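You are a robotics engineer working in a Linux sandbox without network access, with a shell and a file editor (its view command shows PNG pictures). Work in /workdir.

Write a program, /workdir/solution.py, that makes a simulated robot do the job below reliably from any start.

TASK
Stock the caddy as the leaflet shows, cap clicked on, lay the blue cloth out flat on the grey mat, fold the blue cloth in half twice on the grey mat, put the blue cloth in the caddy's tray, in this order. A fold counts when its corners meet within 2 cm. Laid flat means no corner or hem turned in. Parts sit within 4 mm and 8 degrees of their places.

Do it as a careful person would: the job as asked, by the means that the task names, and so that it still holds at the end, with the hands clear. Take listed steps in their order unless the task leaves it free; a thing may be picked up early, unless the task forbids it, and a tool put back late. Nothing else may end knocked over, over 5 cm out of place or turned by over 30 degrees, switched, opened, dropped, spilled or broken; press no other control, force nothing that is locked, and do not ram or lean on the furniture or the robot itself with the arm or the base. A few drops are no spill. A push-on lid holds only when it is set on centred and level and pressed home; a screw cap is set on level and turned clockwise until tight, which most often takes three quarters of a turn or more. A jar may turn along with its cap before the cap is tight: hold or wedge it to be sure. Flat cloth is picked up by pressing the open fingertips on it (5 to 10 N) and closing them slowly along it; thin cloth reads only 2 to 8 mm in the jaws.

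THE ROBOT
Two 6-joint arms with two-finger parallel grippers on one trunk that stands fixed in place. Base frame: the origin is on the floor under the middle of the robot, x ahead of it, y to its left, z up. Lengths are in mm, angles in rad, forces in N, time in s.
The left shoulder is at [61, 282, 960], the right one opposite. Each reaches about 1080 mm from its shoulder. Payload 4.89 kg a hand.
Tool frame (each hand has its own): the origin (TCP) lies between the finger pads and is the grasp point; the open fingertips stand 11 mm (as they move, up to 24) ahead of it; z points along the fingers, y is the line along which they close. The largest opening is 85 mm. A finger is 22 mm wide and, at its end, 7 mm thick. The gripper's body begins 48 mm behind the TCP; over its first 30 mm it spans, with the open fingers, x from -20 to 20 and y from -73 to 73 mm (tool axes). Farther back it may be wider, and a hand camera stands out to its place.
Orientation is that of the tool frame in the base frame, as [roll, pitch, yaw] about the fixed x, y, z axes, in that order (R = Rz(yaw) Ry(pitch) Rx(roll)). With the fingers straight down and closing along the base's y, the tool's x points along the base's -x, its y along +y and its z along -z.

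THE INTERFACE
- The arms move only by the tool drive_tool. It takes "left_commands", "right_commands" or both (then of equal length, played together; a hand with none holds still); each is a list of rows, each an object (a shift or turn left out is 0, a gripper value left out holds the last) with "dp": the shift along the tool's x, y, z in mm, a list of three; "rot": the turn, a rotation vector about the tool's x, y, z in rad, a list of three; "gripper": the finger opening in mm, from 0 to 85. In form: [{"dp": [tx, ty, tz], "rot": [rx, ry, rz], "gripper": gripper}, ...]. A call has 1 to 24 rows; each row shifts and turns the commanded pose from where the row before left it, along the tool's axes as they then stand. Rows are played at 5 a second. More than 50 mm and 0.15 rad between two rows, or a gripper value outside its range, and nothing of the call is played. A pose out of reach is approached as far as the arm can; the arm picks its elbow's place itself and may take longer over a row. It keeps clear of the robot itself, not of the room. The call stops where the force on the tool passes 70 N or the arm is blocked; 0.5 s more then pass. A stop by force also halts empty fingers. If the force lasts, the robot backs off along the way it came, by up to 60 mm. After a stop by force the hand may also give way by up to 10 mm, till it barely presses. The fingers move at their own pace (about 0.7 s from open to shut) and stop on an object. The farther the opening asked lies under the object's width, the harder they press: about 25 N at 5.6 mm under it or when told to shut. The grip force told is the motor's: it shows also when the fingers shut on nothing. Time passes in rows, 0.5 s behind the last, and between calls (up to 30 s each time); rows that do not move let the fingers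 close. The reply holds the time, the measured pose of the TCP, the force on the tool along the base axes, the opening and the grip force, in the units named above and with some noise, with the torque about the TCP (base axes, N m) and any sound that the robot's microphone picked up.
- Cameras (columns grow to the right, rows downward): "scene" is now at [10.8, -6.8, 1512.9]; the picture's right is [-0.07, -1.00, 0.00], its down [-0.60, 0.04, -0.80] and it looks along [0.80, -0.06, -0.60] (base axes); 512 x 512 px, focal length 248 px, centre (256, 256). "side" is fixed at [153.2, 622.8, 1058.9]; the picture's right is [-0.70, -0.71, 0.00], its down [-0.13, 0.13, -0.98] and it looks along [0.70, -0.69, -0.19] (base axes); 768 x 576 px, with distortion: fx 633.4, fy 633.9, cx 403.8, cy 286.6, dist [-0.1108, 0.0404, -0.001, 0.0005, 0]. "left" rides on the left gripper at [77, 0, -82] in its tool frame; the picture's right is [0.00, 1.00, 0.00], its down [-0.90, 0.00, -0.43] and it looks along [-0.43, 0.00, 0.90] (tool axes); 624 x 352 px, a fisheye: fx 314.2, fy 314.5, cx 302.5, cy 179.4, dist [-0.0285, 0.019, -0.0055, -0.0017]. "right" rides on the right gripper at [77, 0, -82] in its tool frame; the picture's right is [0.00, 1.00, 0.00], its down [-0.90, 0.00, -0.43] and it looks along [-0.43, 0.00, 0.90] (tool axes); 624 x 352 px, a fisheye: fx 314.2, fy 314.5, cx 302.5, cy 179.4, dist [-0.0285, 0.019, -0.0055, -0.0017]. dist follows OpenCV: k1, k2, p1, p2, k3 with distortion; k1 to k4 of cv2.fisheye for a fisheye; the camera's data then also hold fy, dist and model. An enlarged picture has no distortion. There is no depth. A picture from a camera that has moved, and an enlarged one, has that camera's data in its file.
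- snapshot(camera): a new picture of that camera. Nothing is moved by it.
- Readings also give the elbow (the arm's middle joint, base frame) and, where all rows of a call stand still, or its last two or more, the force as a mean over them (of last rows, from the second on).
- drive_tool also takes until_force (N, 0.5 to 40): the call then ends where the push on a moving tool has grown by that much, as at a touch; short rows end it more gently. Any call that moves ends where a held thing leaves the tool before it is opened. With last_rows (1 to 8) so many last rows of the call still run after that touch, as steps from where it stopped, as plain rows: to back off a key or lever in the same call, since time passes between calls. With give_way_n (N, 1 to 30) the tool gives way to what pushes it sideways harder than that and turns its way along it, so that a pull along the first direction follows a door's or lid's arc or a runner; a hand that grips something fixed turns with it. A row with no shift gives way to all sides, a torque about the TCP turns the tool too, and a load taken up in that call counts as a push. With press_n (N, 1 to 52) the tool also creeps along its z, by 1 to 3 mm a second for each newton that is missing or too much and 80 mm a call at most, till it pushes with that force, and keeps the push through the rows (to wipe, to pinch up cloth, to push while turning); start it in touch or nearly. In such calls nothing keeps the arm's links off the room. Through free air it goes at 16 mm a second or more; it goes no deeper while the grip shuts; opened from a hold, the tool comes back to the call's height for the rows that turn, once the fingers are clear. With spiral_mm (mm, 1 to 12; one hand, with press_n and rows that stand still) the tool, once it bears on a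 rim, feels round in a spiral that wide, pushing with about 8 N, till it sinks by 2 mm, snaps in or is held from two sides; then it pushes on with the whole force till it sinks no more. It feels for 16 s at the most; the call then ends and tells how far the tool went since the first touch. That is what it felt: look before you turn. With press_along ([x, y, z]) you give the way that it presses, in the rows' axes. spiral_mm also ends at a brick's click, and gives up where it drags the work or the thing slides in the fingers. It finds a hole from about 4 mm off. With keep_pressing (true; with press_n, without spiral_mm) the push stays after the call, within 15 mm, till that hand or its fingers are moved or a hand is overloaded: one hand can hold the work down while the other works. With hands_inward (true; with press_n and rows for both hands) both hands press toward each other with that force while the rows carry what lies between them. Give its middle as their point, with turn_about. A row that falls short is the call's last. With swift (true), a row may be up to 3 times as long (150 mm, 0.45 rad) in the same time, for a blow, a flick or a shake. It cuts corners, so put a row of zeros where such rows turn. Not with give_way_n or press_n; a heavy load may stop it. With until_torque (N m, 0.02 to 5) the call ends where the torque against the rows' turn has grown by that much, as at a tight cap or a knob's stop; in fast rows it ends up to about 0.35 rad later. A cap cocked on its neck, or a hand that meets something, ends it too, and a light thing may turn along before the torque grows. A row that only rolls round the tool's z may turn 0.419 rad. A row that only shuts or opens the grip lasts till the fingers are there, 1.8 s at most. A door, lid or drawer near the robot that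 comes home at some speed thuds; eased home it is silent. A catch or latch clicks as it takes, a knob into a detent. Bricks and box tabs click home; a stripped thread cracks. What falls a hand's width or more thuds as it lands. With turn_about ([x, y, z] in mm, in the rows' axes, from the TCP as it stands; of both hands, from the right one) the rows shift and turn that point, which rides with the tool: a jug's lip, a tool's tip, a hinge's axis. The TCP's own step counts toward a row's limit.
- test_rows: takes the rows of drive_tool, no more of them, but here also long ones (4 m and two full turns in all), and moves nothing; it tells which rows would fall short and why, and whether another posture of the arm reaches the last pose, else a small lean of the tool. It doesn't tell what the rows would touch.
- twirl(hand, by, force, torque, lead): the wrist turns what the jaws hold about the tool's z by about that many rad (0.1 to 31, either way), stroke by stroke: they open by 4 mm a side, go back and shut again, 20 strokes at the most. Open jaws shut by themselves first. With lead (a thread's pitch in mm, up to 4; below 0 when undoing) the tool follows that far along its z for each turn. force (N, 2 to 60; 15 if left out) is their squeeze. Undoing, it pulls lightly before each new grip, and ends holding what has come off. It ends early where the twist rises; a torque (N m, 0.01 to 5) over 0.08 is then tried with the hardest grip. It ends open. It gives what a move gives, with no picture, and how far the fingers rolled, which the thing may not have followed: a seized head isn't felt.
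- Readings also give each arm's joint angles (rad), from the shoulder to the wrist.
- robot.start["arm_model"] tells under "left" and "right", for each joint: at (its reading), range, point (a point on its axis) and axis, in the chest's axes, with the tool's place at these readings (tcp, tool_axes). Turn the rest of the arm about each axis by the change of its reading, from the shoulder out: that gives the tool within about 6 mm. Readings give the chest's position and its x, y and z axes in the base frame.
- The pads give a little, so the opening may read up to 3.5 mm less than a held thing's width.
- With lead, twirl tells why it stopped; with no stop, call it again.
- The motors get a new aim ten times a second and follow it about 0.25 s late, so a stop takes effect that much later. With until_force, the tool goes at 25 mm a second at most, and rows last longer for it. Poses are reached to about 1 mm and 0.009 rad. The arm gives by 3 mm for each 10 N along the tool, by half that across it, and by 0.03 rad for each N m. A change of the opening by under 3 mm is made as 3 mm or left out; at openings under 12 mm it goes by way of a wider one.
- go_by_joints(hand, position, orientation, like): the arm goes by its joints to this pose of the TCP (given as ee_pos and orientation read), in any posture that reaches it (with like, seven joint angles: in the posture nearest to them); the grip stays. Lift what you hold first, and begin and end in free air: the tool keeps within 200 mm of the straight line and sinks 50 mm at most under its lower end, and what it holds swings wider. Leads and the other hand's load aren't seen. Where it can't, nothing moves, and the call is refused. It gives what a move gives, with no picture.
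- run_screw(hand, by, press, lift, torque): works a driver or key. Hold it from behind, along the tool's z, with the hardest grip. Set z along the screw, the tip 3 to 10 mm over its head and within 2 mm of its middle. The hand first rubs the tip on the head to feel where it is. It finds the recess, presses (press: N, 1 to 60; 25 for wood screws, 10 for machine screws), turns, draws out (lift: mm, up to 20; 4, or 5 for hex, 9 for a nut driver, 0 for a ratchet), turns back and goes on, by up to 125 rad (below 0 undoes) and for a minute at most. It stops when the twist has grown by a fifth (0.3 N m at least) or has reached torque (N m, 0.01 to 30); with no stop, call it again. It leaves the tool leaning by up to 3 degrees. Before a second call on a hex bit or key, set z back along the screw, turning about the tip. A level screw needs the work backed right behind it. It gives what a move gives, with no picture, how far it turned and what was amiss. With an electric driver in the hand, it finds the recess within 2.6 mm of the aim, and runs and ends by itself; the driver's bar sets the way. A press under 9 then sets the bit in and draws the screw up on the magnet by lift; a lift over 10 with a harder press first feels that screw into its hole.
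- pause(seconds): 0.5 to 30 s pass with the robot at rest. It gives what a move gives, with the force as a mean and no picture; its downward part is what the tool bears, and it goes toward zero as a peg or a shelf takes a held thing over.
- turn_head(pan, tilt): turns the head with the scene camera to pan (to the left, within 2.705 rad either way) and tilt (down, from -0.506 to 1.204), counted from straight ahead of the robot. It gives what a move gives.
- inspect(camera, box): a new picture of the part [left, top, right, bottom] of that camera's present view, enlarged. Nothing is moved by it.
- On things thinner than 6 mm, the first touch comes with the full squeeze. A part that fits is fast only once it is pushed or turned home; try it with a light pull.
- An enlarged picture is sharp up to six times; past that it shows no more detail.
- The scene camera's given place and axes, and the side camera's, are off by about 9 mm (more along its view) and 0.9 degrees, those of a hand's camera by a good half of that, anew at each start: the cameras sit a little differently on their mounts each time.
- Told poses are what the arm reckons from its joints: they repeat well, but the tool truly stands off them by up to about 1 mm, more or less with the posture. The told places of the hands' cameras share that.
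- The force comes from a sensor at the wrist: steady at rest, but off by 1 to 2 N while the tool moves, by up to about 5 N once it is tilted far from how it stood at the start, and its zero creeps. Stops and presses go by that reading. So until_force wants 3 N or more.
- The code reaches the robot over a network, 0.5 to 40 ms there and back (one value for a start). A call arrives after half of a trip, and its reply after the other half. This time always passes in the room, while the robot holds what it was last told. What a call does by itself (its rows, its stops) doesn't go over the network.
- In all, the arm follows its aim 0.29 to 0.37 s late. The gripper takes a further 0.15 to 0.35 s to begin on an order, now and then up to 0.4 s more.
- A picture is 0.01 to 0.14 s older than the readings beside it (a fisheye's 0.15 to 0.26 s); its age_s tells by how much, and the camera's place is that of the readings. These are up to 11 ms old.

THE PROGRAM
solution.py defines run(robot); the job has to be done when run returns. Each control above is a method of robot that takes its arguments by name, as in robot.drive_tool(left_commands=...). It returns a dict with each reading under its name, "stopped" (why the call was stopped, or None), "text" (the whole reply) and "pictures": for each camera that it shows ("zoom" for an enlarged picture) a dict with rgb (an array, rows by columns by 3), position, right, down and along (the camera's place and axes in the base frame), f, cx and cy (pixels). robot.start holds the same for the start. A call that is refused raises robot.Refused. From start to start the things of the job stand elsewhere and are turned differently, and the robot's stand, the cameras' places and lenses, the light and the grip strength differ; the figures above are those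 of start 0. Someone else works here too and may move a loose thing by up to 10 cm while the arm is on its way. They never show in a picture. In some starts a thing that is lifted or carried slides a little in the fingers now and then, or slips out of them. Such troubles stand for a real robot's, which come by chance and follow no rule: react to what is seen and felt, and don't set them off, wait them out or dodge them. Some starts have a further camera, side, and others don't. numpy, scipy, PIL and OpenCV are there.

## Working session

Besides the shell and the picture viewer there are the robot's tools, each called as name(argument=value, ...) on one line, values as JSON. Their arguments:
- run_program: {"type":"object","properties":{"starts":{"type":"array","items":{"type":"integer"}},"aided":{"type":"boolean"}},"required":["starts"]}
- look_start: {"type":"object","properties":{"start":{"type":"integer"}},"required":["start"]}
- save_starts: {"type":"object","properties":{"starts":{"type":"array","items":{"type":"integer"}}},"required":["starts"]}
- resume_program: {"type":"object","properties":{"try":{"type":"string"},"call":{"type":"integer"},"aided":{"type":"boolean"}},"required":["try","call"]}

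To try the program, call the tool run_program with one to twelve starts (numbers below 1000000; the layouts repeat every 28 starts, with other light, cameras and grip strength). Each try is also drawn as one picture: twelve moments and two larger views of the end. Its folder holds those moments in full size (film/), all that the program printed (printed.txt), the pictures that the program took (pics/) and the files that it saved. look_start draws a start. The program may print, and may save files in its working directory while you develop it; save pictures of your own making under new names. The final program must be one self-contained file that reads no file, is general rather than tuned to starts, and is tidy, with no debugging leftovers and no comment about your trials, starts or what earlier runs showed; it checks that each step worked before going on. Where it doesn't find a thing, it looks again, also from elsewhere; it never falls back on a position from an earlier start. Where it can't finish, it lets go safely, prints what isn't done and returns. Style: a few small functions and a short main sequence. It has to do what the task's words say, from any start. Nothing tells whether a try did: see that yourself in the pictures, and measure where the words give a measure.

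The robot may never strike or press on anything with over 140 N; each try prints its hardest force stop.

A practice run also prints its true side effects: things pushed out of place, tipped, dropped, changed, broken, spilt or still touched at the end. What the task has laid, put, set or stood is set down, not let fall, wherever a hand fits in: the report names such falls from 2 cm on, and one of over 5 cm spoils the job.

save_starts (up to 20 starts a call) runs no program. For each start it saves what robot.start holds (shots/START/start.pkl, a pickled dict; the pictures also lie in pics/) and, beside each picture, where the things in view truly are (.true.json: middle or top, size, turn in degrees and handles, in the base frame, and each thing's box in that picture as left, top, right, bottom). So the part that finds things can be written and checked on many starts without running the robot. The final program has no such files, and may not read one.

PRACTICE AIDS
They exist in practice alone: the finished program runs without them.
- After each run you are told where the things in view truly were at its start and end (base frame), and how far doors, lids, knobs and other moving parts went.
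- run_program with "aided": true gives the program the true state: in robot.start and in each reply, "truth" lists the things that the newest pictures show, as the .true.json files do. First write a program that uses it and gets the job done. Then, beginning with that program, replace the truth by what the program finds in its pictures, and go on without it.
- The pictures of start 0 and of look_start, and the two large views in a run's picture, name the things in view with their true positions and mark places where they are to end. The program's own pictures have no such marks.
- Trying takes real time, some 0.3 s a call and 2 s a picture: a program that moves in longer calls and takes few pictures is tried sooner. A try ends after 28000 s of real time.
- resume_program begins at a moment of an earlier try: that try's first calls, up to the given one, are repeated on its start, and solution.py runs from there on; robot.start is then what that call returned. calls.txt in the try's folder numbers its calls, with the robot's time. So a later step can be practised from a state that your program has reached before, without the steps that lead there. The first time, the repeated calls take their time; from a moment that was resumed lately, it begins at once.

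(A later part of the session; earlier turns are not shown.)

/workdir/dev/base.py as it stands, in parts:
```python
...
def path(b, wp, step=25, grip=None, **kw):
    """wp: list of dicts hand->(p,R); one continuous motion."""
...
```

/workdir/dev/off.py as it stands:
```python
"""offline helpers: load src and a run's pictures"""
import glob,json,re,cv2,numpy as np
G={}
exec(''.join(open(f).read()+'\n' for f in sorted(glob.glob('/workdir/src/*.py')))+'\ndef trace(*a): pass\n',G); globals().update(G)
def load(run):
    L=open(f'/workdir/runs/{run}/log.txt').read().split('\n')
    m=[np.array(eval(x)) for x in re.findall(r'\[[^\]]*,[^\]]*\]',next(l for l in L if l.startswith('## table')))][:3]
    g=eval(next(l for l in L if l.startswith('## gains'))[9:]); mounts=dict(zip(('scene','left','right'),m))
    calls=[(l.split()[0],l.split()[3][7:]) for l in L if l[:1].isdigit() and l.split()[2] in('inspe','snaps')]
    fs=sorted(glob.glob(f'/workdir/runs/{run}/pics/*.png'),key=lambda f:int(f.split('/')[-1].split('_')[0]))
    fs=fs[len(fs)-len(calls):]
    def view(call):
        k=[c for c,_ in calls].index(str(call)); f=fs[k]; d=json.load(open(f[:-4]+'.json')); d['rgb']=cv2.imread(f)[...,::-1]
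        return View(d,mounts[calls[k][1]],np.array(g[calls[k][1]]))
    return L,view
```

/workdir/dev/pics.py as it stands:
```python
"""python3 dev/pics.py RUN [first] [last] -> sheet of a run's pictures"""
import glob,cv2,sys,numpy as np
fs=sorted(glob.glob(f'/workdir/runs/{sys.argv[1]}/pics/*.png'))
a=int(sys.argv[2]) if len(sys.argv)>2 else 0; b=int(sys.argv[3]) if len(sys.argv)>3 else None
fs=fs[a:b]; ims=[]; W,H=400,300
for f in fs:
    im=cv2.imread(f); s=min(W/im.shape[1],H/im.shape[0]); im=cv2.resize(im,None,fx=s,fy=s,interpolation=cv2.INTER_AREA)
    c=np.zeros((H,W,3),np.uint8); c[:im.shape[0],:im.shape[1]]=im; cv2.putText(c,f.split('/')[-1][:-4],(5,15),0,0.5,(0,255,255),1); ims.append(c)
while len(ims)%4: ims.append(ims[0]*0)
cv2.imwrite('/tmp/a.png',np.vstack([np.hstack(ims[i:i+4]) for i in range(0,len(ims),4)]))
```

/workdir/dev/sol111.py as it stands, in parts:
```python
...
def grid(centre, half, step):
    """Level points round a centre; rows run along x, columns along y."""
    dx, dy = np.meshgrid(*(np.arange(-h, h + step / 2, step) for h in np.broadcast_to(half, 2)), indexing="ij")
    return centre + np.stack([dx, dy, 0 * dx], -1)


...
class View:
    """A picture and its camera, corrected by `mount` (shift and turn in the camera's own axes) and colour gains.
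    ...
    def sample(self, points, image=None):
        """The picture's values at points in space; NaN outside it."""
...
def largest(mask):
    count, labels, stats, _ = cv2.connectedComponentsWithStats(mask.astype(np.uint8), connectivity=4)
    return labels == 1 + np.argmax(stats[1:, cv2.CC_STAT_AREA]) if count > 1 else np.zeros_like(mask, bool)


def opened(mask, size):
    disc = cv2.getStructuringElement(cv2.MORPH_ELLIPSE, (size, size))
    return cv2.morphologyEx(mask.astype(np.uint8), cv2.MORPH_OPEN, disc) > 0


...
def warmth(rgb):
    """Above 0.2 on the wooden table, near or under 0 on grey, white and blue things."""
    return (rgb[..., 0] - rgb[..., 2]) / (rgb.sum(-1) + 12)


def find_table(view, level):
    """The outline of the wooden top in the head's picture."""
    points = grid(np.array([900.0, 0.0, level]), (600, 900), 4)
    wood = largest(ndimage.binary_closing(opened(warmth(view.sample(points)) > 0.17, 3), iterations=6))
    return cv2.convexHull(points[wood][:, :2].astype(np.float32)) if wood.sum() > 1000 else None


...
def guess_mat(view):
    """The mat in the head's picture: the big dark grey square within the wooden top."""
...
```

run_program(starts=[630157,852581,403438,633669,444894,926408,40496,49220,780195,931711,560508,916854])

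```text
start 630157: the program ran to its end; ended at 837 s after 438 calls; force stops 0; side effects: none; picture: runs/111_start630157/film.png
truly, at the start (base frame, mm): screen cleaner middle [840.0, 335.0, 786.0], turned -57.0 degrees; dust blower middle [1006.0, 187.0, 796.0], turned -88.0 degrees; lens brush middle [917.0, 214.0, 787.0], turned -105.0 degrees; swab tube middle [864.0, 236.0, 781.0], turned -101.0 degrees; sprayer cap middle [919.0, 164.0, 753.0], turned -65.0 degrees; blue cloth middle [756.0, 256.0, 757.0], its own corners [[801.0, 354.0, 741.0], [755.0, 279.0, 741.0], [644.0, 172.0, 741.0], [820.0, 243.0, 741.0]], 21% lying open; grey mat top [825.0, -50.0, 740.0], turned -90.0 degrees; caddy's tray top [775.0, -372.0, 744.0], turned -90.0 degrees; screen care caddy middle [800.0, -372.0, 753.0], turned -90.0 degrees
truly, at the end (base frame, mm): screen cleaner middle [906.0, -290.0, 790.0], turned -57.0 degrees; dust blower middle [907.0, -353.0, 800.0], turned -88.0 degrees; lens brush middle [908.0, -408.0, 791.0], turned -106.0 degrees; swab tube middle [909.0, -458.0, 785.0], turned -101.0 degrees; sprayer cap middle [906.0, -290.0, 829.0], turned -64.0 degrees; blue cloth middle [773.0, -378.0, 748.0], its own corners [[843.0, -307.0, 745.0], [841.0, -306.0, 752.0], [840.0, -300.0, 751.0], [835.0, -300.0, 749.0]], 26% lying open; grey mat top [825.0, -50.0, 740.0], turned -90.0 degrees; caddy's tray top [774.0, -372.0, 744.0], turned -90.0 degrees; screen care caddy middle [799.0, -372.0, 753.0], turned -90.0 degrees

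start 852581: the program ran to its end; ended at 824 s after 438 calls; force stops 0; side effects: none; picture: runs/111_start852581/film.png
truly, at the start (base frame, mm): screen cleaner middle [833.0, 190.0, 786.0], turned -98.0 degrees; dust blower middle [927.0, 246.0, 796.0], turned -68.0 degrees; lens brush middle [978.0, 187.0, 787.0], turned -103.0 degrees; swab tube middle [858.0, 281.0, 781.0], turned -81.0 degrees; sprayer cap middle [899.0, 161.0, 753.0], turned -85.0 degrees; blue cloth middle [756.0, 256.0, 757.0], its own corners [[801.0, 354.0, 741.0], [755.0, 279.0, 741.0], [644.0, 172.0, 741.0], [820.0, 243.0, 741.0]], 21% lying open; grey mat top [825.0, -50.0, 740.0], turned -90.0 degrees; caddy's tray top [775.0, -372.0, 744.0], turned -90.0 degrees; screen care caddy middle [800.0, -372.0, 753.0], turned -90.0 degrees
truly, at the end (base frame, mm): screen cleaner middle [910.0, -290.0, 790.0], turned -100.0 degrees; dust blower middle [909.0, -352.0, 800.0], turned -69.0 degrees; lens brush middle [908.0, -409.0, 791.0], turned -103.0 degrees; swab tube middle [908.0, -459.0, 785.0], turned -81.0 degrees; sprayer cap middle [910.0, -290.0, 829.0], turned -83.0 degrees; blue cloth middle [774.0, -371.0, 748.0], its own corners [[844.0, -302.0, 745.0], [843.0, -302.0, 754.0], [843.0, -294.0, 750.0], [838.0, -296.0, 745.0]], 26% lying open; grey mat top [825.0, -50.0, 740.0], turned -90.0 degrees; caddy's tray top [775.0, -372.0, 744.0], turned -90.0 degrees; screen care caddy middle [800.0, -372.0, 753.0], turned -90.0 degrees

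start 403438: the program ran to its end; ended at 826 s after 440 calls; force stops 0; side effects: none; picture: runs/111_start403438/film.png
truly, at the start (base frame, mm): screen cleaner middle [869.0, 309.0, 786.0], turned -97.0 degrees; dust blower middle [936.0, 276.0, 796.0], turned -93.0 degrees; lens brush middle [999.0, 180.0, 787.0], turned -64.0 degrees; swab tube middle [906.0, 386.0, 781.0], turned -90.0 degrees; sprayer cap middle [836.0, 210.0, 753.0], turned -71.0 degrees; blue cloth middle [756.0, 256.0, 757.0], its own corners [[801.0, 354.0, 741.0], [755.0, 279.0, 741.0], [644.0, 172.0, 741.0], [820.0, 243.0, 741.0]], 21% lying open; grey mat top [825.0, -50.0, 740.0], turned -90.0 degrees; caddy's tray top [775.0, -372.0, 744.0], turned -90.0 degrees
truly, at the end (base frame, mm): screen cleaner middle [908.0, -290.0, 790.0], turned -98.0 degrees; dust blower middle [910.0, -353.0, 800.0], turned -102.0 degrees; lens brush middle [909.0, -409.0, 791.0], turned -63.0 degrees; swab tube middle [909.0, -459.0, 785.0], turned -89.0 degrees; sprayer cap middle [908.0, -290.0, 829.0], turned -75.0 degrees; blue cloth middle [775.0, -375.0, 748.0], its own corners [[846.0, -306.0, 745.0], [848.0, -307.0, 753.0], [848.0, -301.0, 751.0], [842.0, -300.0, 747.0]], 26% lying open; grey mat top [825.0, -50.0, 740.0], turned -90.0 degrees; caddy's tray top [775.0, -372.0, 744.0], turned -90.0 degrees; screen care caddy middle [800.0, -372.0, 753.0], turned -90.0 degrees

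start 633669: the program ran to its end; ended at 836 s after 431 calls; force stops 0; side effects: none; picture: runs/111_start633669/film.png
truly, at the start (base frame, mm): screen cleaner middle [1001.0, 185.0, 786.0], turned -68.0 degrees; dust blower middle [864.0, 264.0, 796.0], turned -91.0 degrees; lens brush middle [948.0, 209.0, 787.0], turned -77.0 degrees; swab tube middle [855.0, 364.0, 781.0], turned -53.0 degrees; sprayer cap middle [856.0, 199.0, 753.0], turned -101.0 degrees; blue cloth middle [756.0, 256.0, 757.0], its own corners [[801.0, 354.0, 741.0], [755.0, 279.0, 741.0], [644.0, 172.0, 741.0], [820.0, 243.0, 741.0]], 21% lying open; grey mat top [825.0, -50.0, 740.0], turned -90.0 degrees; caddy's tray top [775.0, -372.0, 744.0], turned -90.0 degrees; screen care caddy middle [800.0, -372.0, 753.0], turned -90.0 degrees
truly, at the end (base frame, mm): screen cleaner middle [912.0, -290.0, 790.0], turned -67.0 degrees; dust blower middle [910.0, -353.0, 800.0], turned -91.0 degrees; lens brush middle [911.0, -409.0, 791.0], turned -78.0 degrees; swab tube middle [910.0, -459.0, 785.0], turned -53.0 degrees; sprayer cap middle [912.0, -290.0, 829.0], turned -116.0 degrees; blue cloth middle [776.0, -375.0, 748.0], its own corners [[848.0, -307.0, 745.0], [848.0, -307.0, 754.0], [848.0, -300.0, 749.0], [843.0, -301.0, 745.0]], 26% lying open; grey mat top [825.0, -50.0, 740.0], turned -90.0 degrees; caddy's tray top [776.0, -372.0, 744.0], turned -90.0 degrees; screen care caddy middle [801.0, -372.0, 753.0], turned -90.0 degrees

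start 444894: the program ran to its end; ended at 933 s after 484 calls; force stops 0; side effects: none; picture: runs/111_start444894/film.png
truly, at the start (base frame, mm): screen cleaner middle [837.0, 355.0, 786.0], turned -72.0 degrees; dust blower middle [867.0, 267.0, 796.0], turned -64.0 degrees; lens brush middle [825.0, 197.0, 787.0], turned -100.0 degrees; swab tube middle [951.0, 243.0, 781.0], turned -56.0 degrees; sprayer cap middle [921.0, 175.0, 753.0], turned -79.0 degrees; blue cloth middle [756.0, 256.0, 757.0], its own corners [[801.0, 354.0, 741.0], [755.0, 279.0, 741.0], [644.0, 172.0, 741.0], [820.0, 243.0, 741.0]], 21% lying open; grey mat top [825.0, -50.0, 740.0], turned -90.0 degrees; caddy's tray top [775.0, -372.0, 744.0], turned -90.0 degrees
truly, at the end (base frame, mm): screen cleaner middle [910.0, -291.0, 790.0], turned -72.0 degrees; dust blower middle [909.0, -353.0, 800.0], turned -64.0 degrees; lens brush middle [909.0, -410.0, 791.0], turned -100.0 degrees; swab tube middle [909.0, -459.0, 785.0], turned -57.0 degrees; sprayer cap middle [910.0, -291.0, 829.0], turned -79.0 degrees; blue cloth middle [774.0, -374.0, 748.0], its own corners [[847.0, -307.0, 745.0], [845.0, -306.0, 755.0], [846.0, -302.0, 750.0], [842.0, -302.0, 747.0]], 25% lying open; grey mat top [825.0, -50.0, 740.0], turned -90.0 degrees; caddy's tray top [775.0, -372.0, 744.0], turned -90.0 degrees; screen care caddy middle [800.0, -372.0, 753.0], turned -90.0 degrees

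start 926408: the program ran to its end; ended at 869 s after 452 calls; force stops 0; side effects: none; picture: runs/111_start926408/film.png
truly, at the start (base frame, mm): screen cleaner middle [870.0, 331.0, 786.0], turned -112.0 degrees; dust blower middle [939.0, 270.0, 796.0], turned -98.0 degrees; lens brush middle [836.0, 212.0, 787.0], turned -99.0 degrees; swab tube middle [947.0, 328.0, 781.0], turned -90.0 degrees; sprayer cap middle [975.0, 194.0, 753.0], turned -81.0 degrees; blue cloth middle [756.0, 256.0, 757.0], its own corners [[801.0, 354.0, 741.0], [755.0, 279.0, 741.0], [644.0, 172.0, 741.0], [820.0, 243.0, 741.0]], 21% lying open; grey mat top [825.0, -50.0, 740.0], turned -90.0 degrees; caddy's tray top [775.0, -372.0, 744.0], turned -90.0 degrees
truly, at the end (base frame, mm): screen cleaner middle [910.0, -290.0, 790.0], turned -111.0 degrees; dust blower middle [909.0, -352.0, 800.0], turned -98.0 degrees; lens brush middle [909.0, -409.0, 791.0], turned -99.0 degrees; swab tube middle [909.0, -459.0, 785.0], turned -90.0 degrees; sprayer cap middle [910.0, -290.0, 829.0], turned -80.0 degrees; blue cloth middle [775.0, -379.0, 748.0], its own corners [[850.0, -310.0, 749.0], [848.0, -309.0, 747.0], [848.0, -307.0, 746.0], [839.0, -312.0, 745.0]], 26% lying open; grey mat top [825.0, -50.0, 740.0], turned -90.0 degrees; caddy's tray top [775.0, -372.0, 744.0], turned -90.0 degrees; screen care caddy middle [800.0, -372.0, 753.0], turned -90.0 degrees

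start 40496: the program ran to its end; ended at 900 s after 479 calls; force stops 0; side effects: none; picture: runs/111_start40496/film.png
truly, at the start (base frame, mm): screen cleaner middle [841.0, 284.0, 786.0], turned -52.0 degrees; dust blower middle [947.0, 229.0, 796.0], turned -85.0 degrees; lens brush middle [868.0, 213.0, 787.0], turned -62.0 degrees; swab tube middle [917.0, 282.0, 781.0], turned -92.0 degrees; sprayer cap middle [823.0, 184.0, 753.0], turned -79.0 degrees; blue cloth middle [756.0, 256.0, 757.0], its own corners [[801.0, 354.0, 741.0], [755.0, 279.0, 741.0], [644.0, 172.0, 741.0], [820.0, 243.0, 741.0]], 21% lying open; grey mat top [825.0, -50.0, 740.0], turned -90.0 degrees; caddy's tray top [775.0, -372.0, 744.0], turned -90.0 degrees
truly, at the end (base frame, mm): screen cleaner middle [908.0, -290.0, 790.0], turned -52.0 degrees; dust blower middle [909.0, -354.0, 800.0], turned -85.0 degrees; lens brush middle [909.0, -410.0, 791.0], turned -61.0 degrees; swab tube middle [908.0, -459.0, 785.0], turned -92.0 degrees; sprayer cap middle [908.0, -290.0, 829.0], turned -77.0 degrees; blue cloth middle [773.0, -381.0, 748.0], its own corners [[845.0, -314.0, 745.0], [843.0, -312.0, 754.0], [847.0, -310.0, 749.0], [839.0, -308.0, 745.0]], 25% lying open; grey mat top [825.0, -50.0, 740.0], turned -90.0 degrees; caddy's tray top [775.0, -372.0, 744.0], turned -90.0 degrees; screen care caddy middle [800.0, -373.0, 753.0], turned -90.0 degrees

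start 49220: the program ran to its end; ended at 13 s after 18 calls; force stops 0; side effects: none; picture: runs/111_start49220/film.png
truly, at the start (base frame, mm): screen cleaner middle [972.0, 298.0, 786.0], turned -62.0 degrees; dust blower middle [905.0, 245.0, 796.0], turned -85.0 degrees; lens brush middle [935.0, 174.0, 787.0], turned -92.0 degrees; swab tube middle [859.0, 341.0, 781.0], turned -66.0 degrees; sprayer cap middle [835.0, 171.0, 753.0], turned -85.0 degrees; blue cloth middle [756.0, 256.0, 757.0], its own corners [[801.0, 354.0, 741.0], [755.0, 279.0, 741.0], [644.0, 172.0, 741.0], [820.0, 243.0, 741.0]], 21% lying open; grey mat top [825.0, -50.0, 740.0], turned -90.0 degrees; caddy's tray top [775.0, -372.0, 744.0], turned -90.0 degrees; screen care caddy middle [800.0, -372.0, 753.0], turned -90.0 degrees
truly, at the end (base frame, mm): screen cleaner middle [972.0, 298.0, 786.0], turned -62.0 degrees; dust blower middle [905.0, 245.0, 796.0], turned -85.0 degrees; lens brush middle [935.0, 174.0, 787.0], turned -92.0 degrees; swab tube middle [859.0, 341.0, 781.0], turned -66.0 degrees; sprayer cap middle [835.0, 171.0, 753.0], turned -85.0 degrees; blue cloth middle [756.0, 256.0, 757.0], its own corners [[801.0, 354.0, 741.0], [755.0, 279.0, 741.0], [644.0, 172.0, 741.0], [820.0, 243.0, 741.0]], 21% lying open; grey mat top [825.0, -50.0, 740.0], turned -90.0 degrees; caddy's tray top [775.0, -372.0, 744.0], turned -90.0 degrees; screen care caddy middle [800.0, -372.0, 753.0], turned -90.0 degrees
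Stopped: the mat is not found. Not done: stocking the caddy; laying out, folding and stowing the cloth; the last check of the parts

start 780195: the program ran to its end; ended at 845 s after 435 calls; force stops 0; side effects: none; picture: runs/111_start780195/film.png
truly, at the start (base frame, mm): screen cleaner middle [1017.0, 274.0, 786.0], turned -91.0 degrees; dust blower middle [879.0, 230.0, 796.0], turned -98.0 degrees; lens brush middle [944.0, 190.0, 787.0], turned -130.0 degrees; swab tube middle [958.0, 297.0, 781.0], turned -54.0 degrees; sprayer cap middle [826.0, 161.0, 753.0], turned -88.0 degrees; blue cloth middle [756.0, 256.0, 757.0], its own corners [[801.0, 354.0, 741.0], [755.0, 279.0, 741.0], [644.0, 172.0, 741.0], [820.0, 243.0, 741.0]], 21% lying open; grey mat top [825.0, -50.0, 740.0], turned -90.0 degrees; caddy's tray top [775.0, -372.0, 744.0], turned -90.0 degrees
truly, at the end (base frame, mm): screen cleaner middle [909.0, -289.0, 790.0], turned -91.0 degrees; dust blower middle [909.0, -352.0, 800.0], turned -98.0 degrees; lens brush middle [909.0, -408.0, 791.0], turned -129.0 degrees; swab tube middle [909.0, -459.0, 785.0], turned -54.0 degrees; sprayer cap middle [909.0, -289.0, 829.0], turned -87.0 degrees; blue cloth middle [776.0, -377.0, 748.0], its own corners [[848.0, -308.0, 745.0], [846.0, -309.0, 754.0], [850.0, -306.0, 749.0], [844.0, -304.0, 747.0]], 27% lying open; grey mat top [825.0, -50.0, 740.0], turned -90.0 degrees; caddy's tray top [775.0, -372.0, 744.0], turned -90.0 degrees; screen care caddy middle [800.0, -372.0, 753.0], turned -90.0 degrees

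start 931711: the program ran to its end; ended at 822 s after 439 calls; force stops 0; side effects: none; picture: runs/111_start931711/film.png
truly, at the start (base frame, mm): screen cleaner middle [1026.0, 309.0, 786.0], turned -79.0 degrees; dust blower middle [897.0, 282.0, 796.0], turned -85.0 degrees; lens brush middle [806.0, 174.0, 787.0], turned -102.0 degrees; swab tube middle [957.0, 357.0, 781.0], turned -78.0 degrees; sprayer cap middle [937.0, 170.0, 753.0], turned -103.0 degrees; blue cloth middle [756.0, 256.0, 757.0], its own corners [[801.0, 354.0, 741.0], [755.0, 279.0, 741.0], [644.0, 172.0, 741.0], [820.0, 243.0, 741.0]], 21% lying open; grey mat top [825.0, -50.0, 740.0], turned -90.0 degrees; caddy's tray top [775.0, -372.0, 744.0], turned -90.0 degrees; screen care caddy middle [800.0, -372.0, 753.0], turned -90.0 degrees
truly, at the end (base frame, mm): screen cleaner middle [909.0, -288.0, 790.0], turned -78.0 degrees; dust blower middle [909.0, -352.0, 800.0], turned -84.0 degrees; lens brush middle [910.0, -407.0, 791.0], turned -103.0 degrees; swab tube middle [909.0, -458.0, 785.0], turned -77.0 degrees; sprayer cap middle [909.0, -288.0, 829.0], turned -104.0 degrees; blue cloth middle [774.0, -374.0, 748.0], its own corners [[844.0, -305.0, 745.0], [843.0, -304.0, 756.0], [843.0, -298.0, 747.0], [837.0, -298.0, 747.0]], 25% lying open; grey mat top [825.0, -50.0, 740.0], turned -90.0 degrees; caddy's tray top [775.0, -372.0, 744.0], turned -90.0 degrees; screen care caddy middle [800.0, -371.0, 753.0], turned -90.0 degrees

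start 560508: the program ran to its end; ended at 937 s after 500 calls; force stops 0; side effects: none; picture: runs/111_start560508/film.png
truly, at the start (base frame, mm): screen cleaner middle [833.0, 322.0, 786.0], turned -112.0 degrees; dust blower middle [911.0, 234.0, 796.0], turned -111.0 degrees; lens brush middle [918.0, 172.0, 787.0], turned -79.0 degrees; swab tube middle [946.0, 350.0, 781.0], turned -123.0 degrees; sprayer cap middle [835.0, 187.0, 753.0], turned -81.0 degrees; blue cloth middle [756.0, 256.0, 757.0], its own corners [[801.0, 354.0, 741.0], [755.0, 279.0, 741.0], [644.0, 172.0, 741.0], [820.0, 243.0, 741.0]], 21% lying open; grey mat top [825.0, -50.0, 740.0], turned -90.0 degrees; caddy's tray top [775.0, -372.0, 744.0], turned -90.0 degrees
truly, at the end (base frame, mm): screen cleaner middle [909.0, -290.0, 790.0], turned -142.0 degrees; dust blower middle [909.0, -353.0, 800.0], turned -111.0 degrees; lens brush middle [910.0, -409.0, 791.0], turned -79.0 degrees; swab tube middle [910.0, -459.0, 785.0], turned -124.0 degrees; sprayer cap middle [909.0, -290.0, 829.0], turned -80.0 degrees; blue cloth middle [774.0, -375.0, 748.0], its own corners [[844.0, -305.0, 746.0], [845.0, -308.0, 756.0], [842.0, -301.0, 747.0], [839.0, -300.0, 746.0]], 25% lying open; grey mat top [825.0, -50.0, 740.0], turned -90.0 degrees; caddy's tray top [775.0, -372.0, 744.0], turned -90.0 degrees; screen care caddy middle [800.0, -372.0, 753.0], turned -90.0 degrees

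start 916854: the program ran to its end; ended at 972 s after 503 calls; force stops 0; side effects: none; picture: runs/111_start916854/film.png
truly, at the start (base frame, mm): screen cleaner middle [1030.0, 191.0, 786.0], turned -51.0 degrees; dust blower middle [931.0, 260.0, 796.0], turned -96.0 degrees; lens brush middle [831.0, 207.0, 787.0], turned -124.0 degrees; swab tube middle [914.0, 354.0, 781.0], turned -109.0 degrees; sprayer cap middle [952.0, 182.0, 753.0], turned -122.0 degrees; blue cloth middle [756.0, 256.0, 757.0], its own corners [[801.0, 354.0, 741.0], [755.0, 279.0, 741.0], [644.0, 172.0, 741.0], [820.0, 243.0, 741.0]], 21% lying open; grey mat top [825.0, -50.0, 740.0], turned -90.0 degrees; caddy's tray top [775.0, -372.0, 744.0], turned -90.0 degrees; screen care caddy middle [800.0, -372.0, 753.0], turned -90.0 degrees
truly, at the end (base frame, mm): screen cleaner middle [909.0, -290.0, 790.0], turned -52.0 degrees; dust blower middle [908.0, -353.0, 800.0], turned -97.0 degrees; lens brush middle [910.0, -409.0, 791.0], turned -124.0 degrees; swab tube middle [908.0, -458.0, 785.0], turned -109.0 degrees; sprayer cap middle [909.0, -290.0, 829.0], turned -122.0 degrees; blue cloth middle [771.0, -374.0, 748.0], its own corners [[841.0, -302.0, 754.0], [839.0, -300.0, 749.0], [844.0, -309.0, 745.0], [837.0, -304.0, 763.0]], 26% lying open; grey mat top [825.0, -50.0, 740.0], turned -90.0 degrees; caddy's tray top [775.0, -372.0, 744.0], turned -90.0 degrees; screen care caddy middle [800.0, -372.0, 753.0], turned -90.0 degrees
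```

```bash
cd /workdir; ls runs/111_start49220/pics; cat runs/111_start49220/calls.txt; cat src/30_calib.py; python3 dev/pics.py 111_start49220 0 20
```

```text
000_left.json
000_left.png
000_right.json
000_right.png
000_scene.json
000_scene.png
000_side.json
000_side.png
005_scene.json
005_scene.png
006_zoom.json
006_zoom.png
007_zoom.json
007_zoom.png
009_scene.json
009_scene.png
010_zoom.json
010_zoom.png
011_zoom.json
011_zoom.png
013_scene.json
013_scene.png
014_zoom.json
014_zoom.png
015_zoom.json
015_zoom.png
017_scene.json
017_scene.png
018_zoom.json
018_zoom.png
019_zoom.json
019_zoom.png
1 2.0 s drive_tool
2 4.4 s drive_tool
3 5.4 s turn_head
4 5.4 s snapshot
5 5.6 s inspect
6 6.0 s inspect
7 7.8 s turn_head
8 7.8 s snapshot
9 8.0 s inspect
10 8.3 s inspect
11 10.3 s turn_head
12 10.3 s snapshot
13 10.6 s inspect
14 11.0 s inspect
15 12.8 s turn_head
16 12.8 s snapshot
17 13.0 s inspect
18 13.4 s inspect
# ---------------------------------------------------------------- the mat, and the cameras' true seats

MAT_SIDE = 400.0


def warmth(rgb):
    """Above 0.2 on the wooden table, near or under 0 on grey, white and blue things."""
    return (rgb[..., 0] - rgb[..., 2]) / (rgb.sum(-1) + 12)


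def find_table(view, level):
    """The outline of the wooden top in the head's picture."""
    points = grid(np.array([900.0, 0.0, level]), (600, 900), 4)
    wood = largest(ndimage.binary_closing(opened(warmth(view.sample(points)) > 0.17, 3), iterations=6))
    return cv2.convexHull(points[wood][:, :2].astype(np.float32)) if wood.sum() > 1000 else None


def within(outline, p):
    """How far a point lies inside an outline."""
    return cv2.pointPolygonTest(outline, (float(p[0]), float(p[1])), True)


def guess_mat(view):
    """The mat in the head's picture: the big dark grey square within the wooden top."""
    level = 750.0
    table = find_table(view, level)
    if table is None:
        return None
    points = grid(np.array([900.0, 0.0, level]), (600, 900), 4)
    rgb = np.nan_to_num(view.sample(points))
    corners = ((table - points[0, 0, :2]) / 4)[..., ::-1].astype(np.int32)
    on_table = cv2.fillConvexPoly(np.zeros(points.shape[:2], np.uint8), corners, 1) > 0
    dark = rgb[..., 0] < np.median(rgb[on_table & (warmth(rgb) > 0.17), 0])
    grey = largest(opened(on_table & dark & (abs(warmth(rgb)) < 0.14), 11))
    if grey.sum() < 2000:
        return None
    corners = cv2.boxPoints(cv2.minAreaRect(points[grey][:, :2].astype(np.float32)))
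    scale = MAT_SIDE / (np.sqrt(grey.sum()) * 4)
    if not 0.75 < scale < 1.35:
        return None
    centre = view.position + (at_height(corners.mean(0), level) - view.position) * scale
    return Place(centre, wrap(angle_of(corners[1] - corners[0]), np.pi / 2))


def white_balance(view, mat):
    """Colour gains that give the mat its true, slightly cool grey."""
    raw = np.asarray(view.data["rgb"], np.float32)
    grey = np.nanmedian(view.sample(grid(mat.centre, 130, 10), raw), (0, 1))
    return grey[1] * np.array([0.97, 1.0, 1.08]) / grey


def mat_edges(view, mat, reach):
    """Points of the mat's edges in one view, as sight lines in the camera's axes, with their sides."""
    sides = np.repeat(np.arange(4), 38)
    out = np.array([heading(mat.angle + k * np.pi / 2) for k in sides])
    along = np.tile(np.linspace(-0.46, 0.46, 38) * MAT_SIDE, 4)
    points = mat.centre + out * MAT_SIDE / 2 + np.cross(UP, out) * along[:, None]
    steps = np.arange(-reach - 6, reach + 6.1, 0.5)
    rgb = view.sample(points[:, None] + out[:, None] * steps[:, None])
    rays, found = [], []
    for k in np.flatnonzero(np.isfinite(rgb).all((1, 2))):
        red = rgb[k, :, 0] - rgb[k, :, 2]
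        i = 12 + np.argmax(ndimage.gaussian_filter1d(red, 3, order=1)[12:-12])
        inner, outer = rgb[k, i - 12:i - 7].mean(0), rgb[k, i + 8:i + 13].mean(0)
        if abs(warmth(inner)) < 0.14 and warmth(outer) - warmth(inner) > 0.15 and inner.sum() > 0.3 * outer.sum():
            low, high = inner[0] - inner[2], outer[0] - outer[2]
            edge = steps[i] - 0.5 * np.sum((red[i - 8:i + 9] - low) / (high - low) - 0.5)
            rays.append(unit(points[k] + out[k] * edge - view.position) @ view.axes)
            found.append(sides[k])
    return np.reshape(rays, (-1, 3)), np.array(found, int)


def calibrate(views, mat, mat_doubt, mount_doubt):
    """Fits one camera's seat and the mat's place to its edges in several views.
    Returns the mount, the mat and the number of edge points that fit."""
    prior = np.r_[np.zeros(6), mat.centre, mat.angle, 0.0]
    doubt = np.r_[np.repeat(mount_doubt, 3), mat_doubt, 0.3]

    def misfit(x, edges):
        errors = [3 * (x - prior) / doubt]
        for view, (rays, sides) in zip(views, edges):
            view.seat(x[:6])
            points = view.onto(view.position + rays @ view.axes.T, x[8])
            out = np.array([heading(x[9] + k * np.pi / 2) for k in range(4)])[sides]
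            gap = np.sum((points - x[6:9]) * out, -1) - MAT_SIDE / 2
            errors.append((gap / view.pixel_size(points) - x[10]) / 0.5)
        return errors

    def robust(x, edges):
        first, *rest = misfit(x, edges)
        rest = np.concatenate(rest)
        return np.r_[first, np.sign(rest) * np.sqrt(softness ** 2 * np.log1p((rest / softness) ** 2))]

    x = prior.copy()
    for reach, softness in ((40, 12.0), (12, 4.0), (4, 1.5)):
        for view in views:
            view.seat(x[:6])
        edges = [mat_edges(view, Place(x[6:9], x[9]), reach) for view in views]
        x = least_squares(robust, x, x_scale=doubt, args=(edges,)).x
    return x[:6], Place(x[6:9], x[9]), int(np.sum(abs(np.concatenate(misfit(x, edges)[1:])) < 3))


def find_edge(views, mat):
    """The table's edge before the mat, from views that look down past it; its heading points into the table."""
    along, back = np.arange(-180, 181, 10.0), MAT_SIDE / 2 + np.arange(4, 80, 0.5)
    points = placed(mat, np.stack(np.broadcast_arrays(-back, along[:, None], 0.0), -1))
    found = []
    for view in views:
        for line, rgb in zip(points, view.sample(points)):
            warm = ndimage.gaussian_filter1d(warmth(rgb), 2)
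            beyond = warm < 0.6 * warm[:8].mean()
            if beyond.any() and warm[:8].min() > 0.17 and view.position[0] > line[np.argmax(beyond), 0]:
                found.append(line[np.argmax(beyond), :2])
    if len(found) < 20:
        return None
    line = cv2.fitLine(np.float32(found), cv2.DIST_L1, 0, 0.01, 0.01)[:, 0]
    return Place(at_height(line[2:], mat.centre[2]), wrap(angle_of(line) + np.pi / 2, np.pi))
```

View /tmp/a.png

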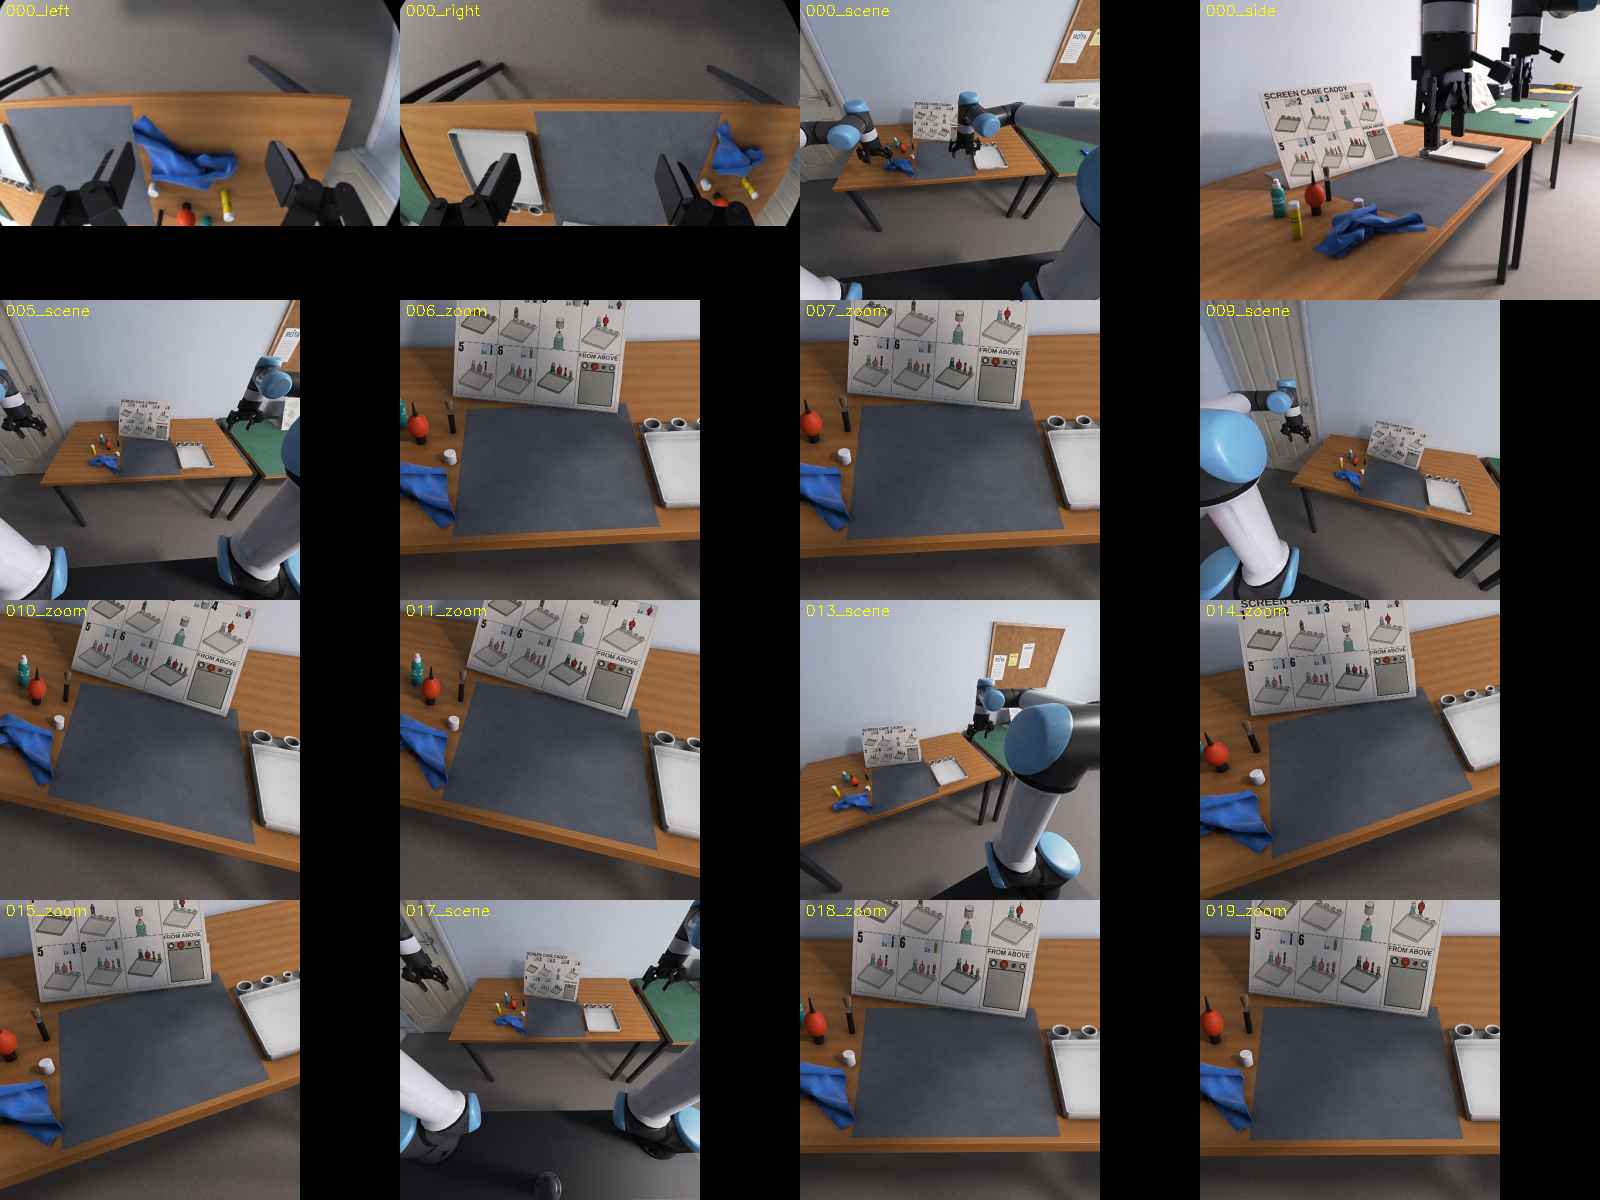

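```bash
cd /workdir; cat runs/111_start49220/pics/005_scene.json | head -30; grep -n "class View" -A50 src/10_geometry.py src/20_rig.py | cut -d- -f3- | head -80; ls shots | wc -l; ls dev
```

```text
{"position": [7.6, -4.7, 1506.0], "right": [-0.0497, -0.9988, 0.0], "down": [-0.6589, 0.0328, -0.7515], "along": [0.7505, -0.0374, -0.6598], "f": 259.7, "cx": 256.0, "cy": 256.0, "age_s": 0.045}src/10_geometry.py:60:class View:
    """A picture and its camera, corrected by `mount` (shift and turn in the camera's own axes) and colour gains.
    `fingers` are balls for the robot's own fingers in the picture."""

    def __init__(self, data, mount, gains, fingers=()):
        self.data, self.fingers = data, fingers
        raw = np.asarray(data["rgb"], np.float32)
        unclipped = np.clip((240 - raw.min(-1, keepdims=True)) / 50, 0, 1)
        self.rgb = raw * np.float32(gains) ** unclipped
        self.told = Rotation.from_matrix(np.column_stack([data[k] for k in ("right", "down", "along")])).as_matrix()
        self.seat(mount)

    def seat(self, mount):
        self.position = np.asarray(self.data["position"], float) + self.told @ mount[:3]
        self.axes = self.told @ turn(mount[3:])

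    def project(self, points):
        d = self.data
        x, y, z = np.moveaxis((np.asarray(points) - self.position) @ self.axes, -1, 0)
        if d.get("model") == "fisheye":
            r = np.hypot(x, y) + 1e-9
            a = np.minimum(np.arctan2(r, z), 1.6)
            scale = a * np.polyval([*d["dist"][::-1], 1.0], a * a) / r
        else:
            scale = 1 / np.maximum(z, 1e-3)
        return np.stack([d["cx"] + d["f"] * scale * x, d["cy"] + d.get("fy", d["f"]) * scale * y], -1) - 0.5

    def sample(self, points, image=None):
        """The picture's values at points in space; NaN outside it."""
        image = self.rgb if image is None else image
        uv = np.clip(self.project(points), -9, 9999).astype(np.float32)
        count = uv.size // 2
        flat = np.resize(uv.reshape(-1, 2), (-(-count // 1024), 1024, 2))
        values = cv2.remap(image, flat, None, cv2.INTER_LINEAR, borderValue=(np.nan,) * 4)
        return values.reshape(-1, *image.shape[2:])[:count].reshape(uv.shape[:-1] + image.shape[2:])

    def onto(self, points, z):
        """Where the sight lines through points meet the level z."""
        rays = np.asarray(points) - self.position
        return self.position + rays * ((z - self.position[2]) / rays[..., 2])[..., None]

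    def pixel_size(self, points):
        return np.linalg.norm(np.asarray(points) - self.position, axis=-1) / self.data["f"]


def largest(mask):
    count, labels, stats, _ = cv2.connectedComponentsWithStats(mask.astype(np.uint8), connectivity=4)
    return labels == 1 + np.argmax(stats[1:, cv2.CC_STAT_AREA]) if count > 1 else np.zeros_like(mask, bool)


def opened(mask, size):
148
arms.py
at.py
base.py
bench.py
brief.sh
build.sh
casts.py
cl.py
ed.py
edge.py
f1.py
f1b.py
final.sh
fold2.py
folds.py
gaps.py
hv.py
last.py
lips.py
mont.py
mounts010.pkl
off.py
off2.py
old028
old036
old037
old040
old048
old055
old063
old071
old075
old092
old103
old107
old111
over.py
pics.py
replay.py
res.py
res2.py
res3.py
slides.py
sol103.py
sol107.py
sol111.py
spy.py
st.py
states.py
sum.py
tc.py
unr.py
```

```bash
cd /workdir; cat dev/casts.py | head -40; cat > /tmp/gm.py <<'PY'
import sys,json,glob; sys.path.insert(0,'/workdir')
import numpy as np, cv2, solution as S
from PIL import Image
def load(p):
    d=json.load(open(p[:-4]+'.json')); d['rgb']=np.array(Image.open(p).convert('RGB')); return d
out=[]
for n in ('005','009','013','017'):
    d=load(f'runs/111_start49220/pics/{n}_scene.png')
    for cast in (1,1.2,0.83):
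        v=S.View(d,np.zeros(6),np.array([cast,1,cast**-0.6]))
        print(n,cast,S.guess_mat(v))
    v=S.View(d,np.zeros(6),np.ones(3))
    points=S.grid(np.array([900.,0,750]),(600,900),4); rgb=np.nan_to_num(v.sample(points))
    table=S.find_table(v,750.)
    corners = ((table - points[0, 0, :2]) / 4)[..., ::-1].astype(np.int32)
    on_table = cv2.fillConvexPoly(np.zeros(points.shape[:2], np.uint8), corners, 1) > 0
    med=np.median(rgb[on_table & (S.warmth(rgb) > 0.17), 0]); print(med)
    grey=S.largest(S.opened(on_table&(rgb[...,0]<med)&(abs(S.warmth(rgb))<0.14),11))
    im=rgb.copy(); im[grey,1]+=60; out.append(im.clip(0,255).astype(np.uint8)[::-1,::-1])
Image.fromarray(np.vstack([np.hstack(out[:2]),np.hstack(out[2:])])).save('/tmp/a.png')
PY
python3 /tmp/gm.py
```

```text
"""colour cast, brightness, grain and blur of each camera at the saved starts"""
import sys,glob,pickle,os; sys.path.insert(0,'/workdir/dev')
from off import *
rows=[]
for d in sorted(glob.glob('/workdir/shots/*'),key=lambda d:int(d.split('/')[-1])):
    st=pickle.load(open(d+'/start.pkl','rb')); n=int(d.split('/')[-1])
    for cam in ('scene','left','right'):
        v=View(st['pictures'][cam],np.zeros(6))
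        px=v.sample(grid(np.array([825.,-50,740]),170,8)).reshape(-1,3); px=px[np.isfinite(px).all(1)]
        wood=v.sample(grid(np.array([800.,520,740]),(150,60),8)).reshape(-1,3); wood=wood[np.isfinite(wood).all(1)]
        if len(px)<150: continue
        g=np.median(px,0); gray=v.rgb.mean(-1)
        noise=np.median(abs(cv2.Laplacian(gray,cv2.CV_32F)))
        sharp=np.percentile(abs(cv2.Laplacian(cv2.GaussianBlur(gray,(0,0),0.7),cv2.CV_32F)),99.5)/np.percentile(abs(cv2.Laplacian(cv2.GaussianBlur(gray,(0,0),2.5),cv2.CV_32F)),99.5)
        ok=None
        if cam=='scene':
            m=guess_mat(v); ok=None if m is None else np.round(np.r_[m.centre-[825,-50,740],m.angle*57],0)
        rows.append((n,cam,g[1]*.97/g[0],g[1]*1.08/g[2],g[1],noise,sharp,float((v.rgb.max(-1)>250).mean()),ok))
pickle.dump(rows,open('/tmp/casts.pkl','wb'))
for cam in ('scene','left','right'):
    R=[r for r in rows if r[1]==cam]; print(cam,len(R))
    for k,name in ((2,'gR'),(3,'gB'),(4,'lum'),(5,'noise'),(6,'sharp'),(7,'sat')):
        S=sorted(R,key=lambda r:r[k]); print('  ',name,' '.join(f'{r[0]}:{r[k]:.2f}' for r in S[:4]),'..',f'{S[len(S)//2][k]:.2f}','..',' '.join(f'{r[0]}:{r[k]:.2f}' for r in S[-4:]))
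print([(r[0],r[8]) for r in rows if r[1]=='scene' and (r[8] is None or abs(r[8][:3]).max()>60)])
005 1 Place(centre=array([855.79941634, -27.02817998, 786.71729402]), angle=0.018865780034337476)
005 1.2 Place(centre=array([888.00954415, -30.03518509, 754.3470173 ]), angle=0.014083460965428785)
005 0.83 None
122.987305
009 1 Place(centre=array([851.35612343, -21.86489243, 787.50706994]), angle=0.02499456802872224)
009 1.2 Place(centre=array([876.8135876 , -28.11620628, 766.45537016]), angle=0.02438540855911775)
009 0.83 None
120.12891
013 1 Place(centre=array([867.58738749, -19.82213163, 818.55863407]), angle=0.09966857830551668)
013 1.2 Place(centre=array([868.14341207, -24.17509161, 777.60132689]), angle=0.029403285184178785)
013 0.83 None
131.84326
017 1 Place(centre=array([854.34221682, -22.71351341, 786.91067316]), angle=0.028030113377843335)
017 1.2 Place(centre=array([877.18606598, -23.34870718, 766.7069828 ]), angle=0.029403404393468335)
017 0.83 None
121.90625
```

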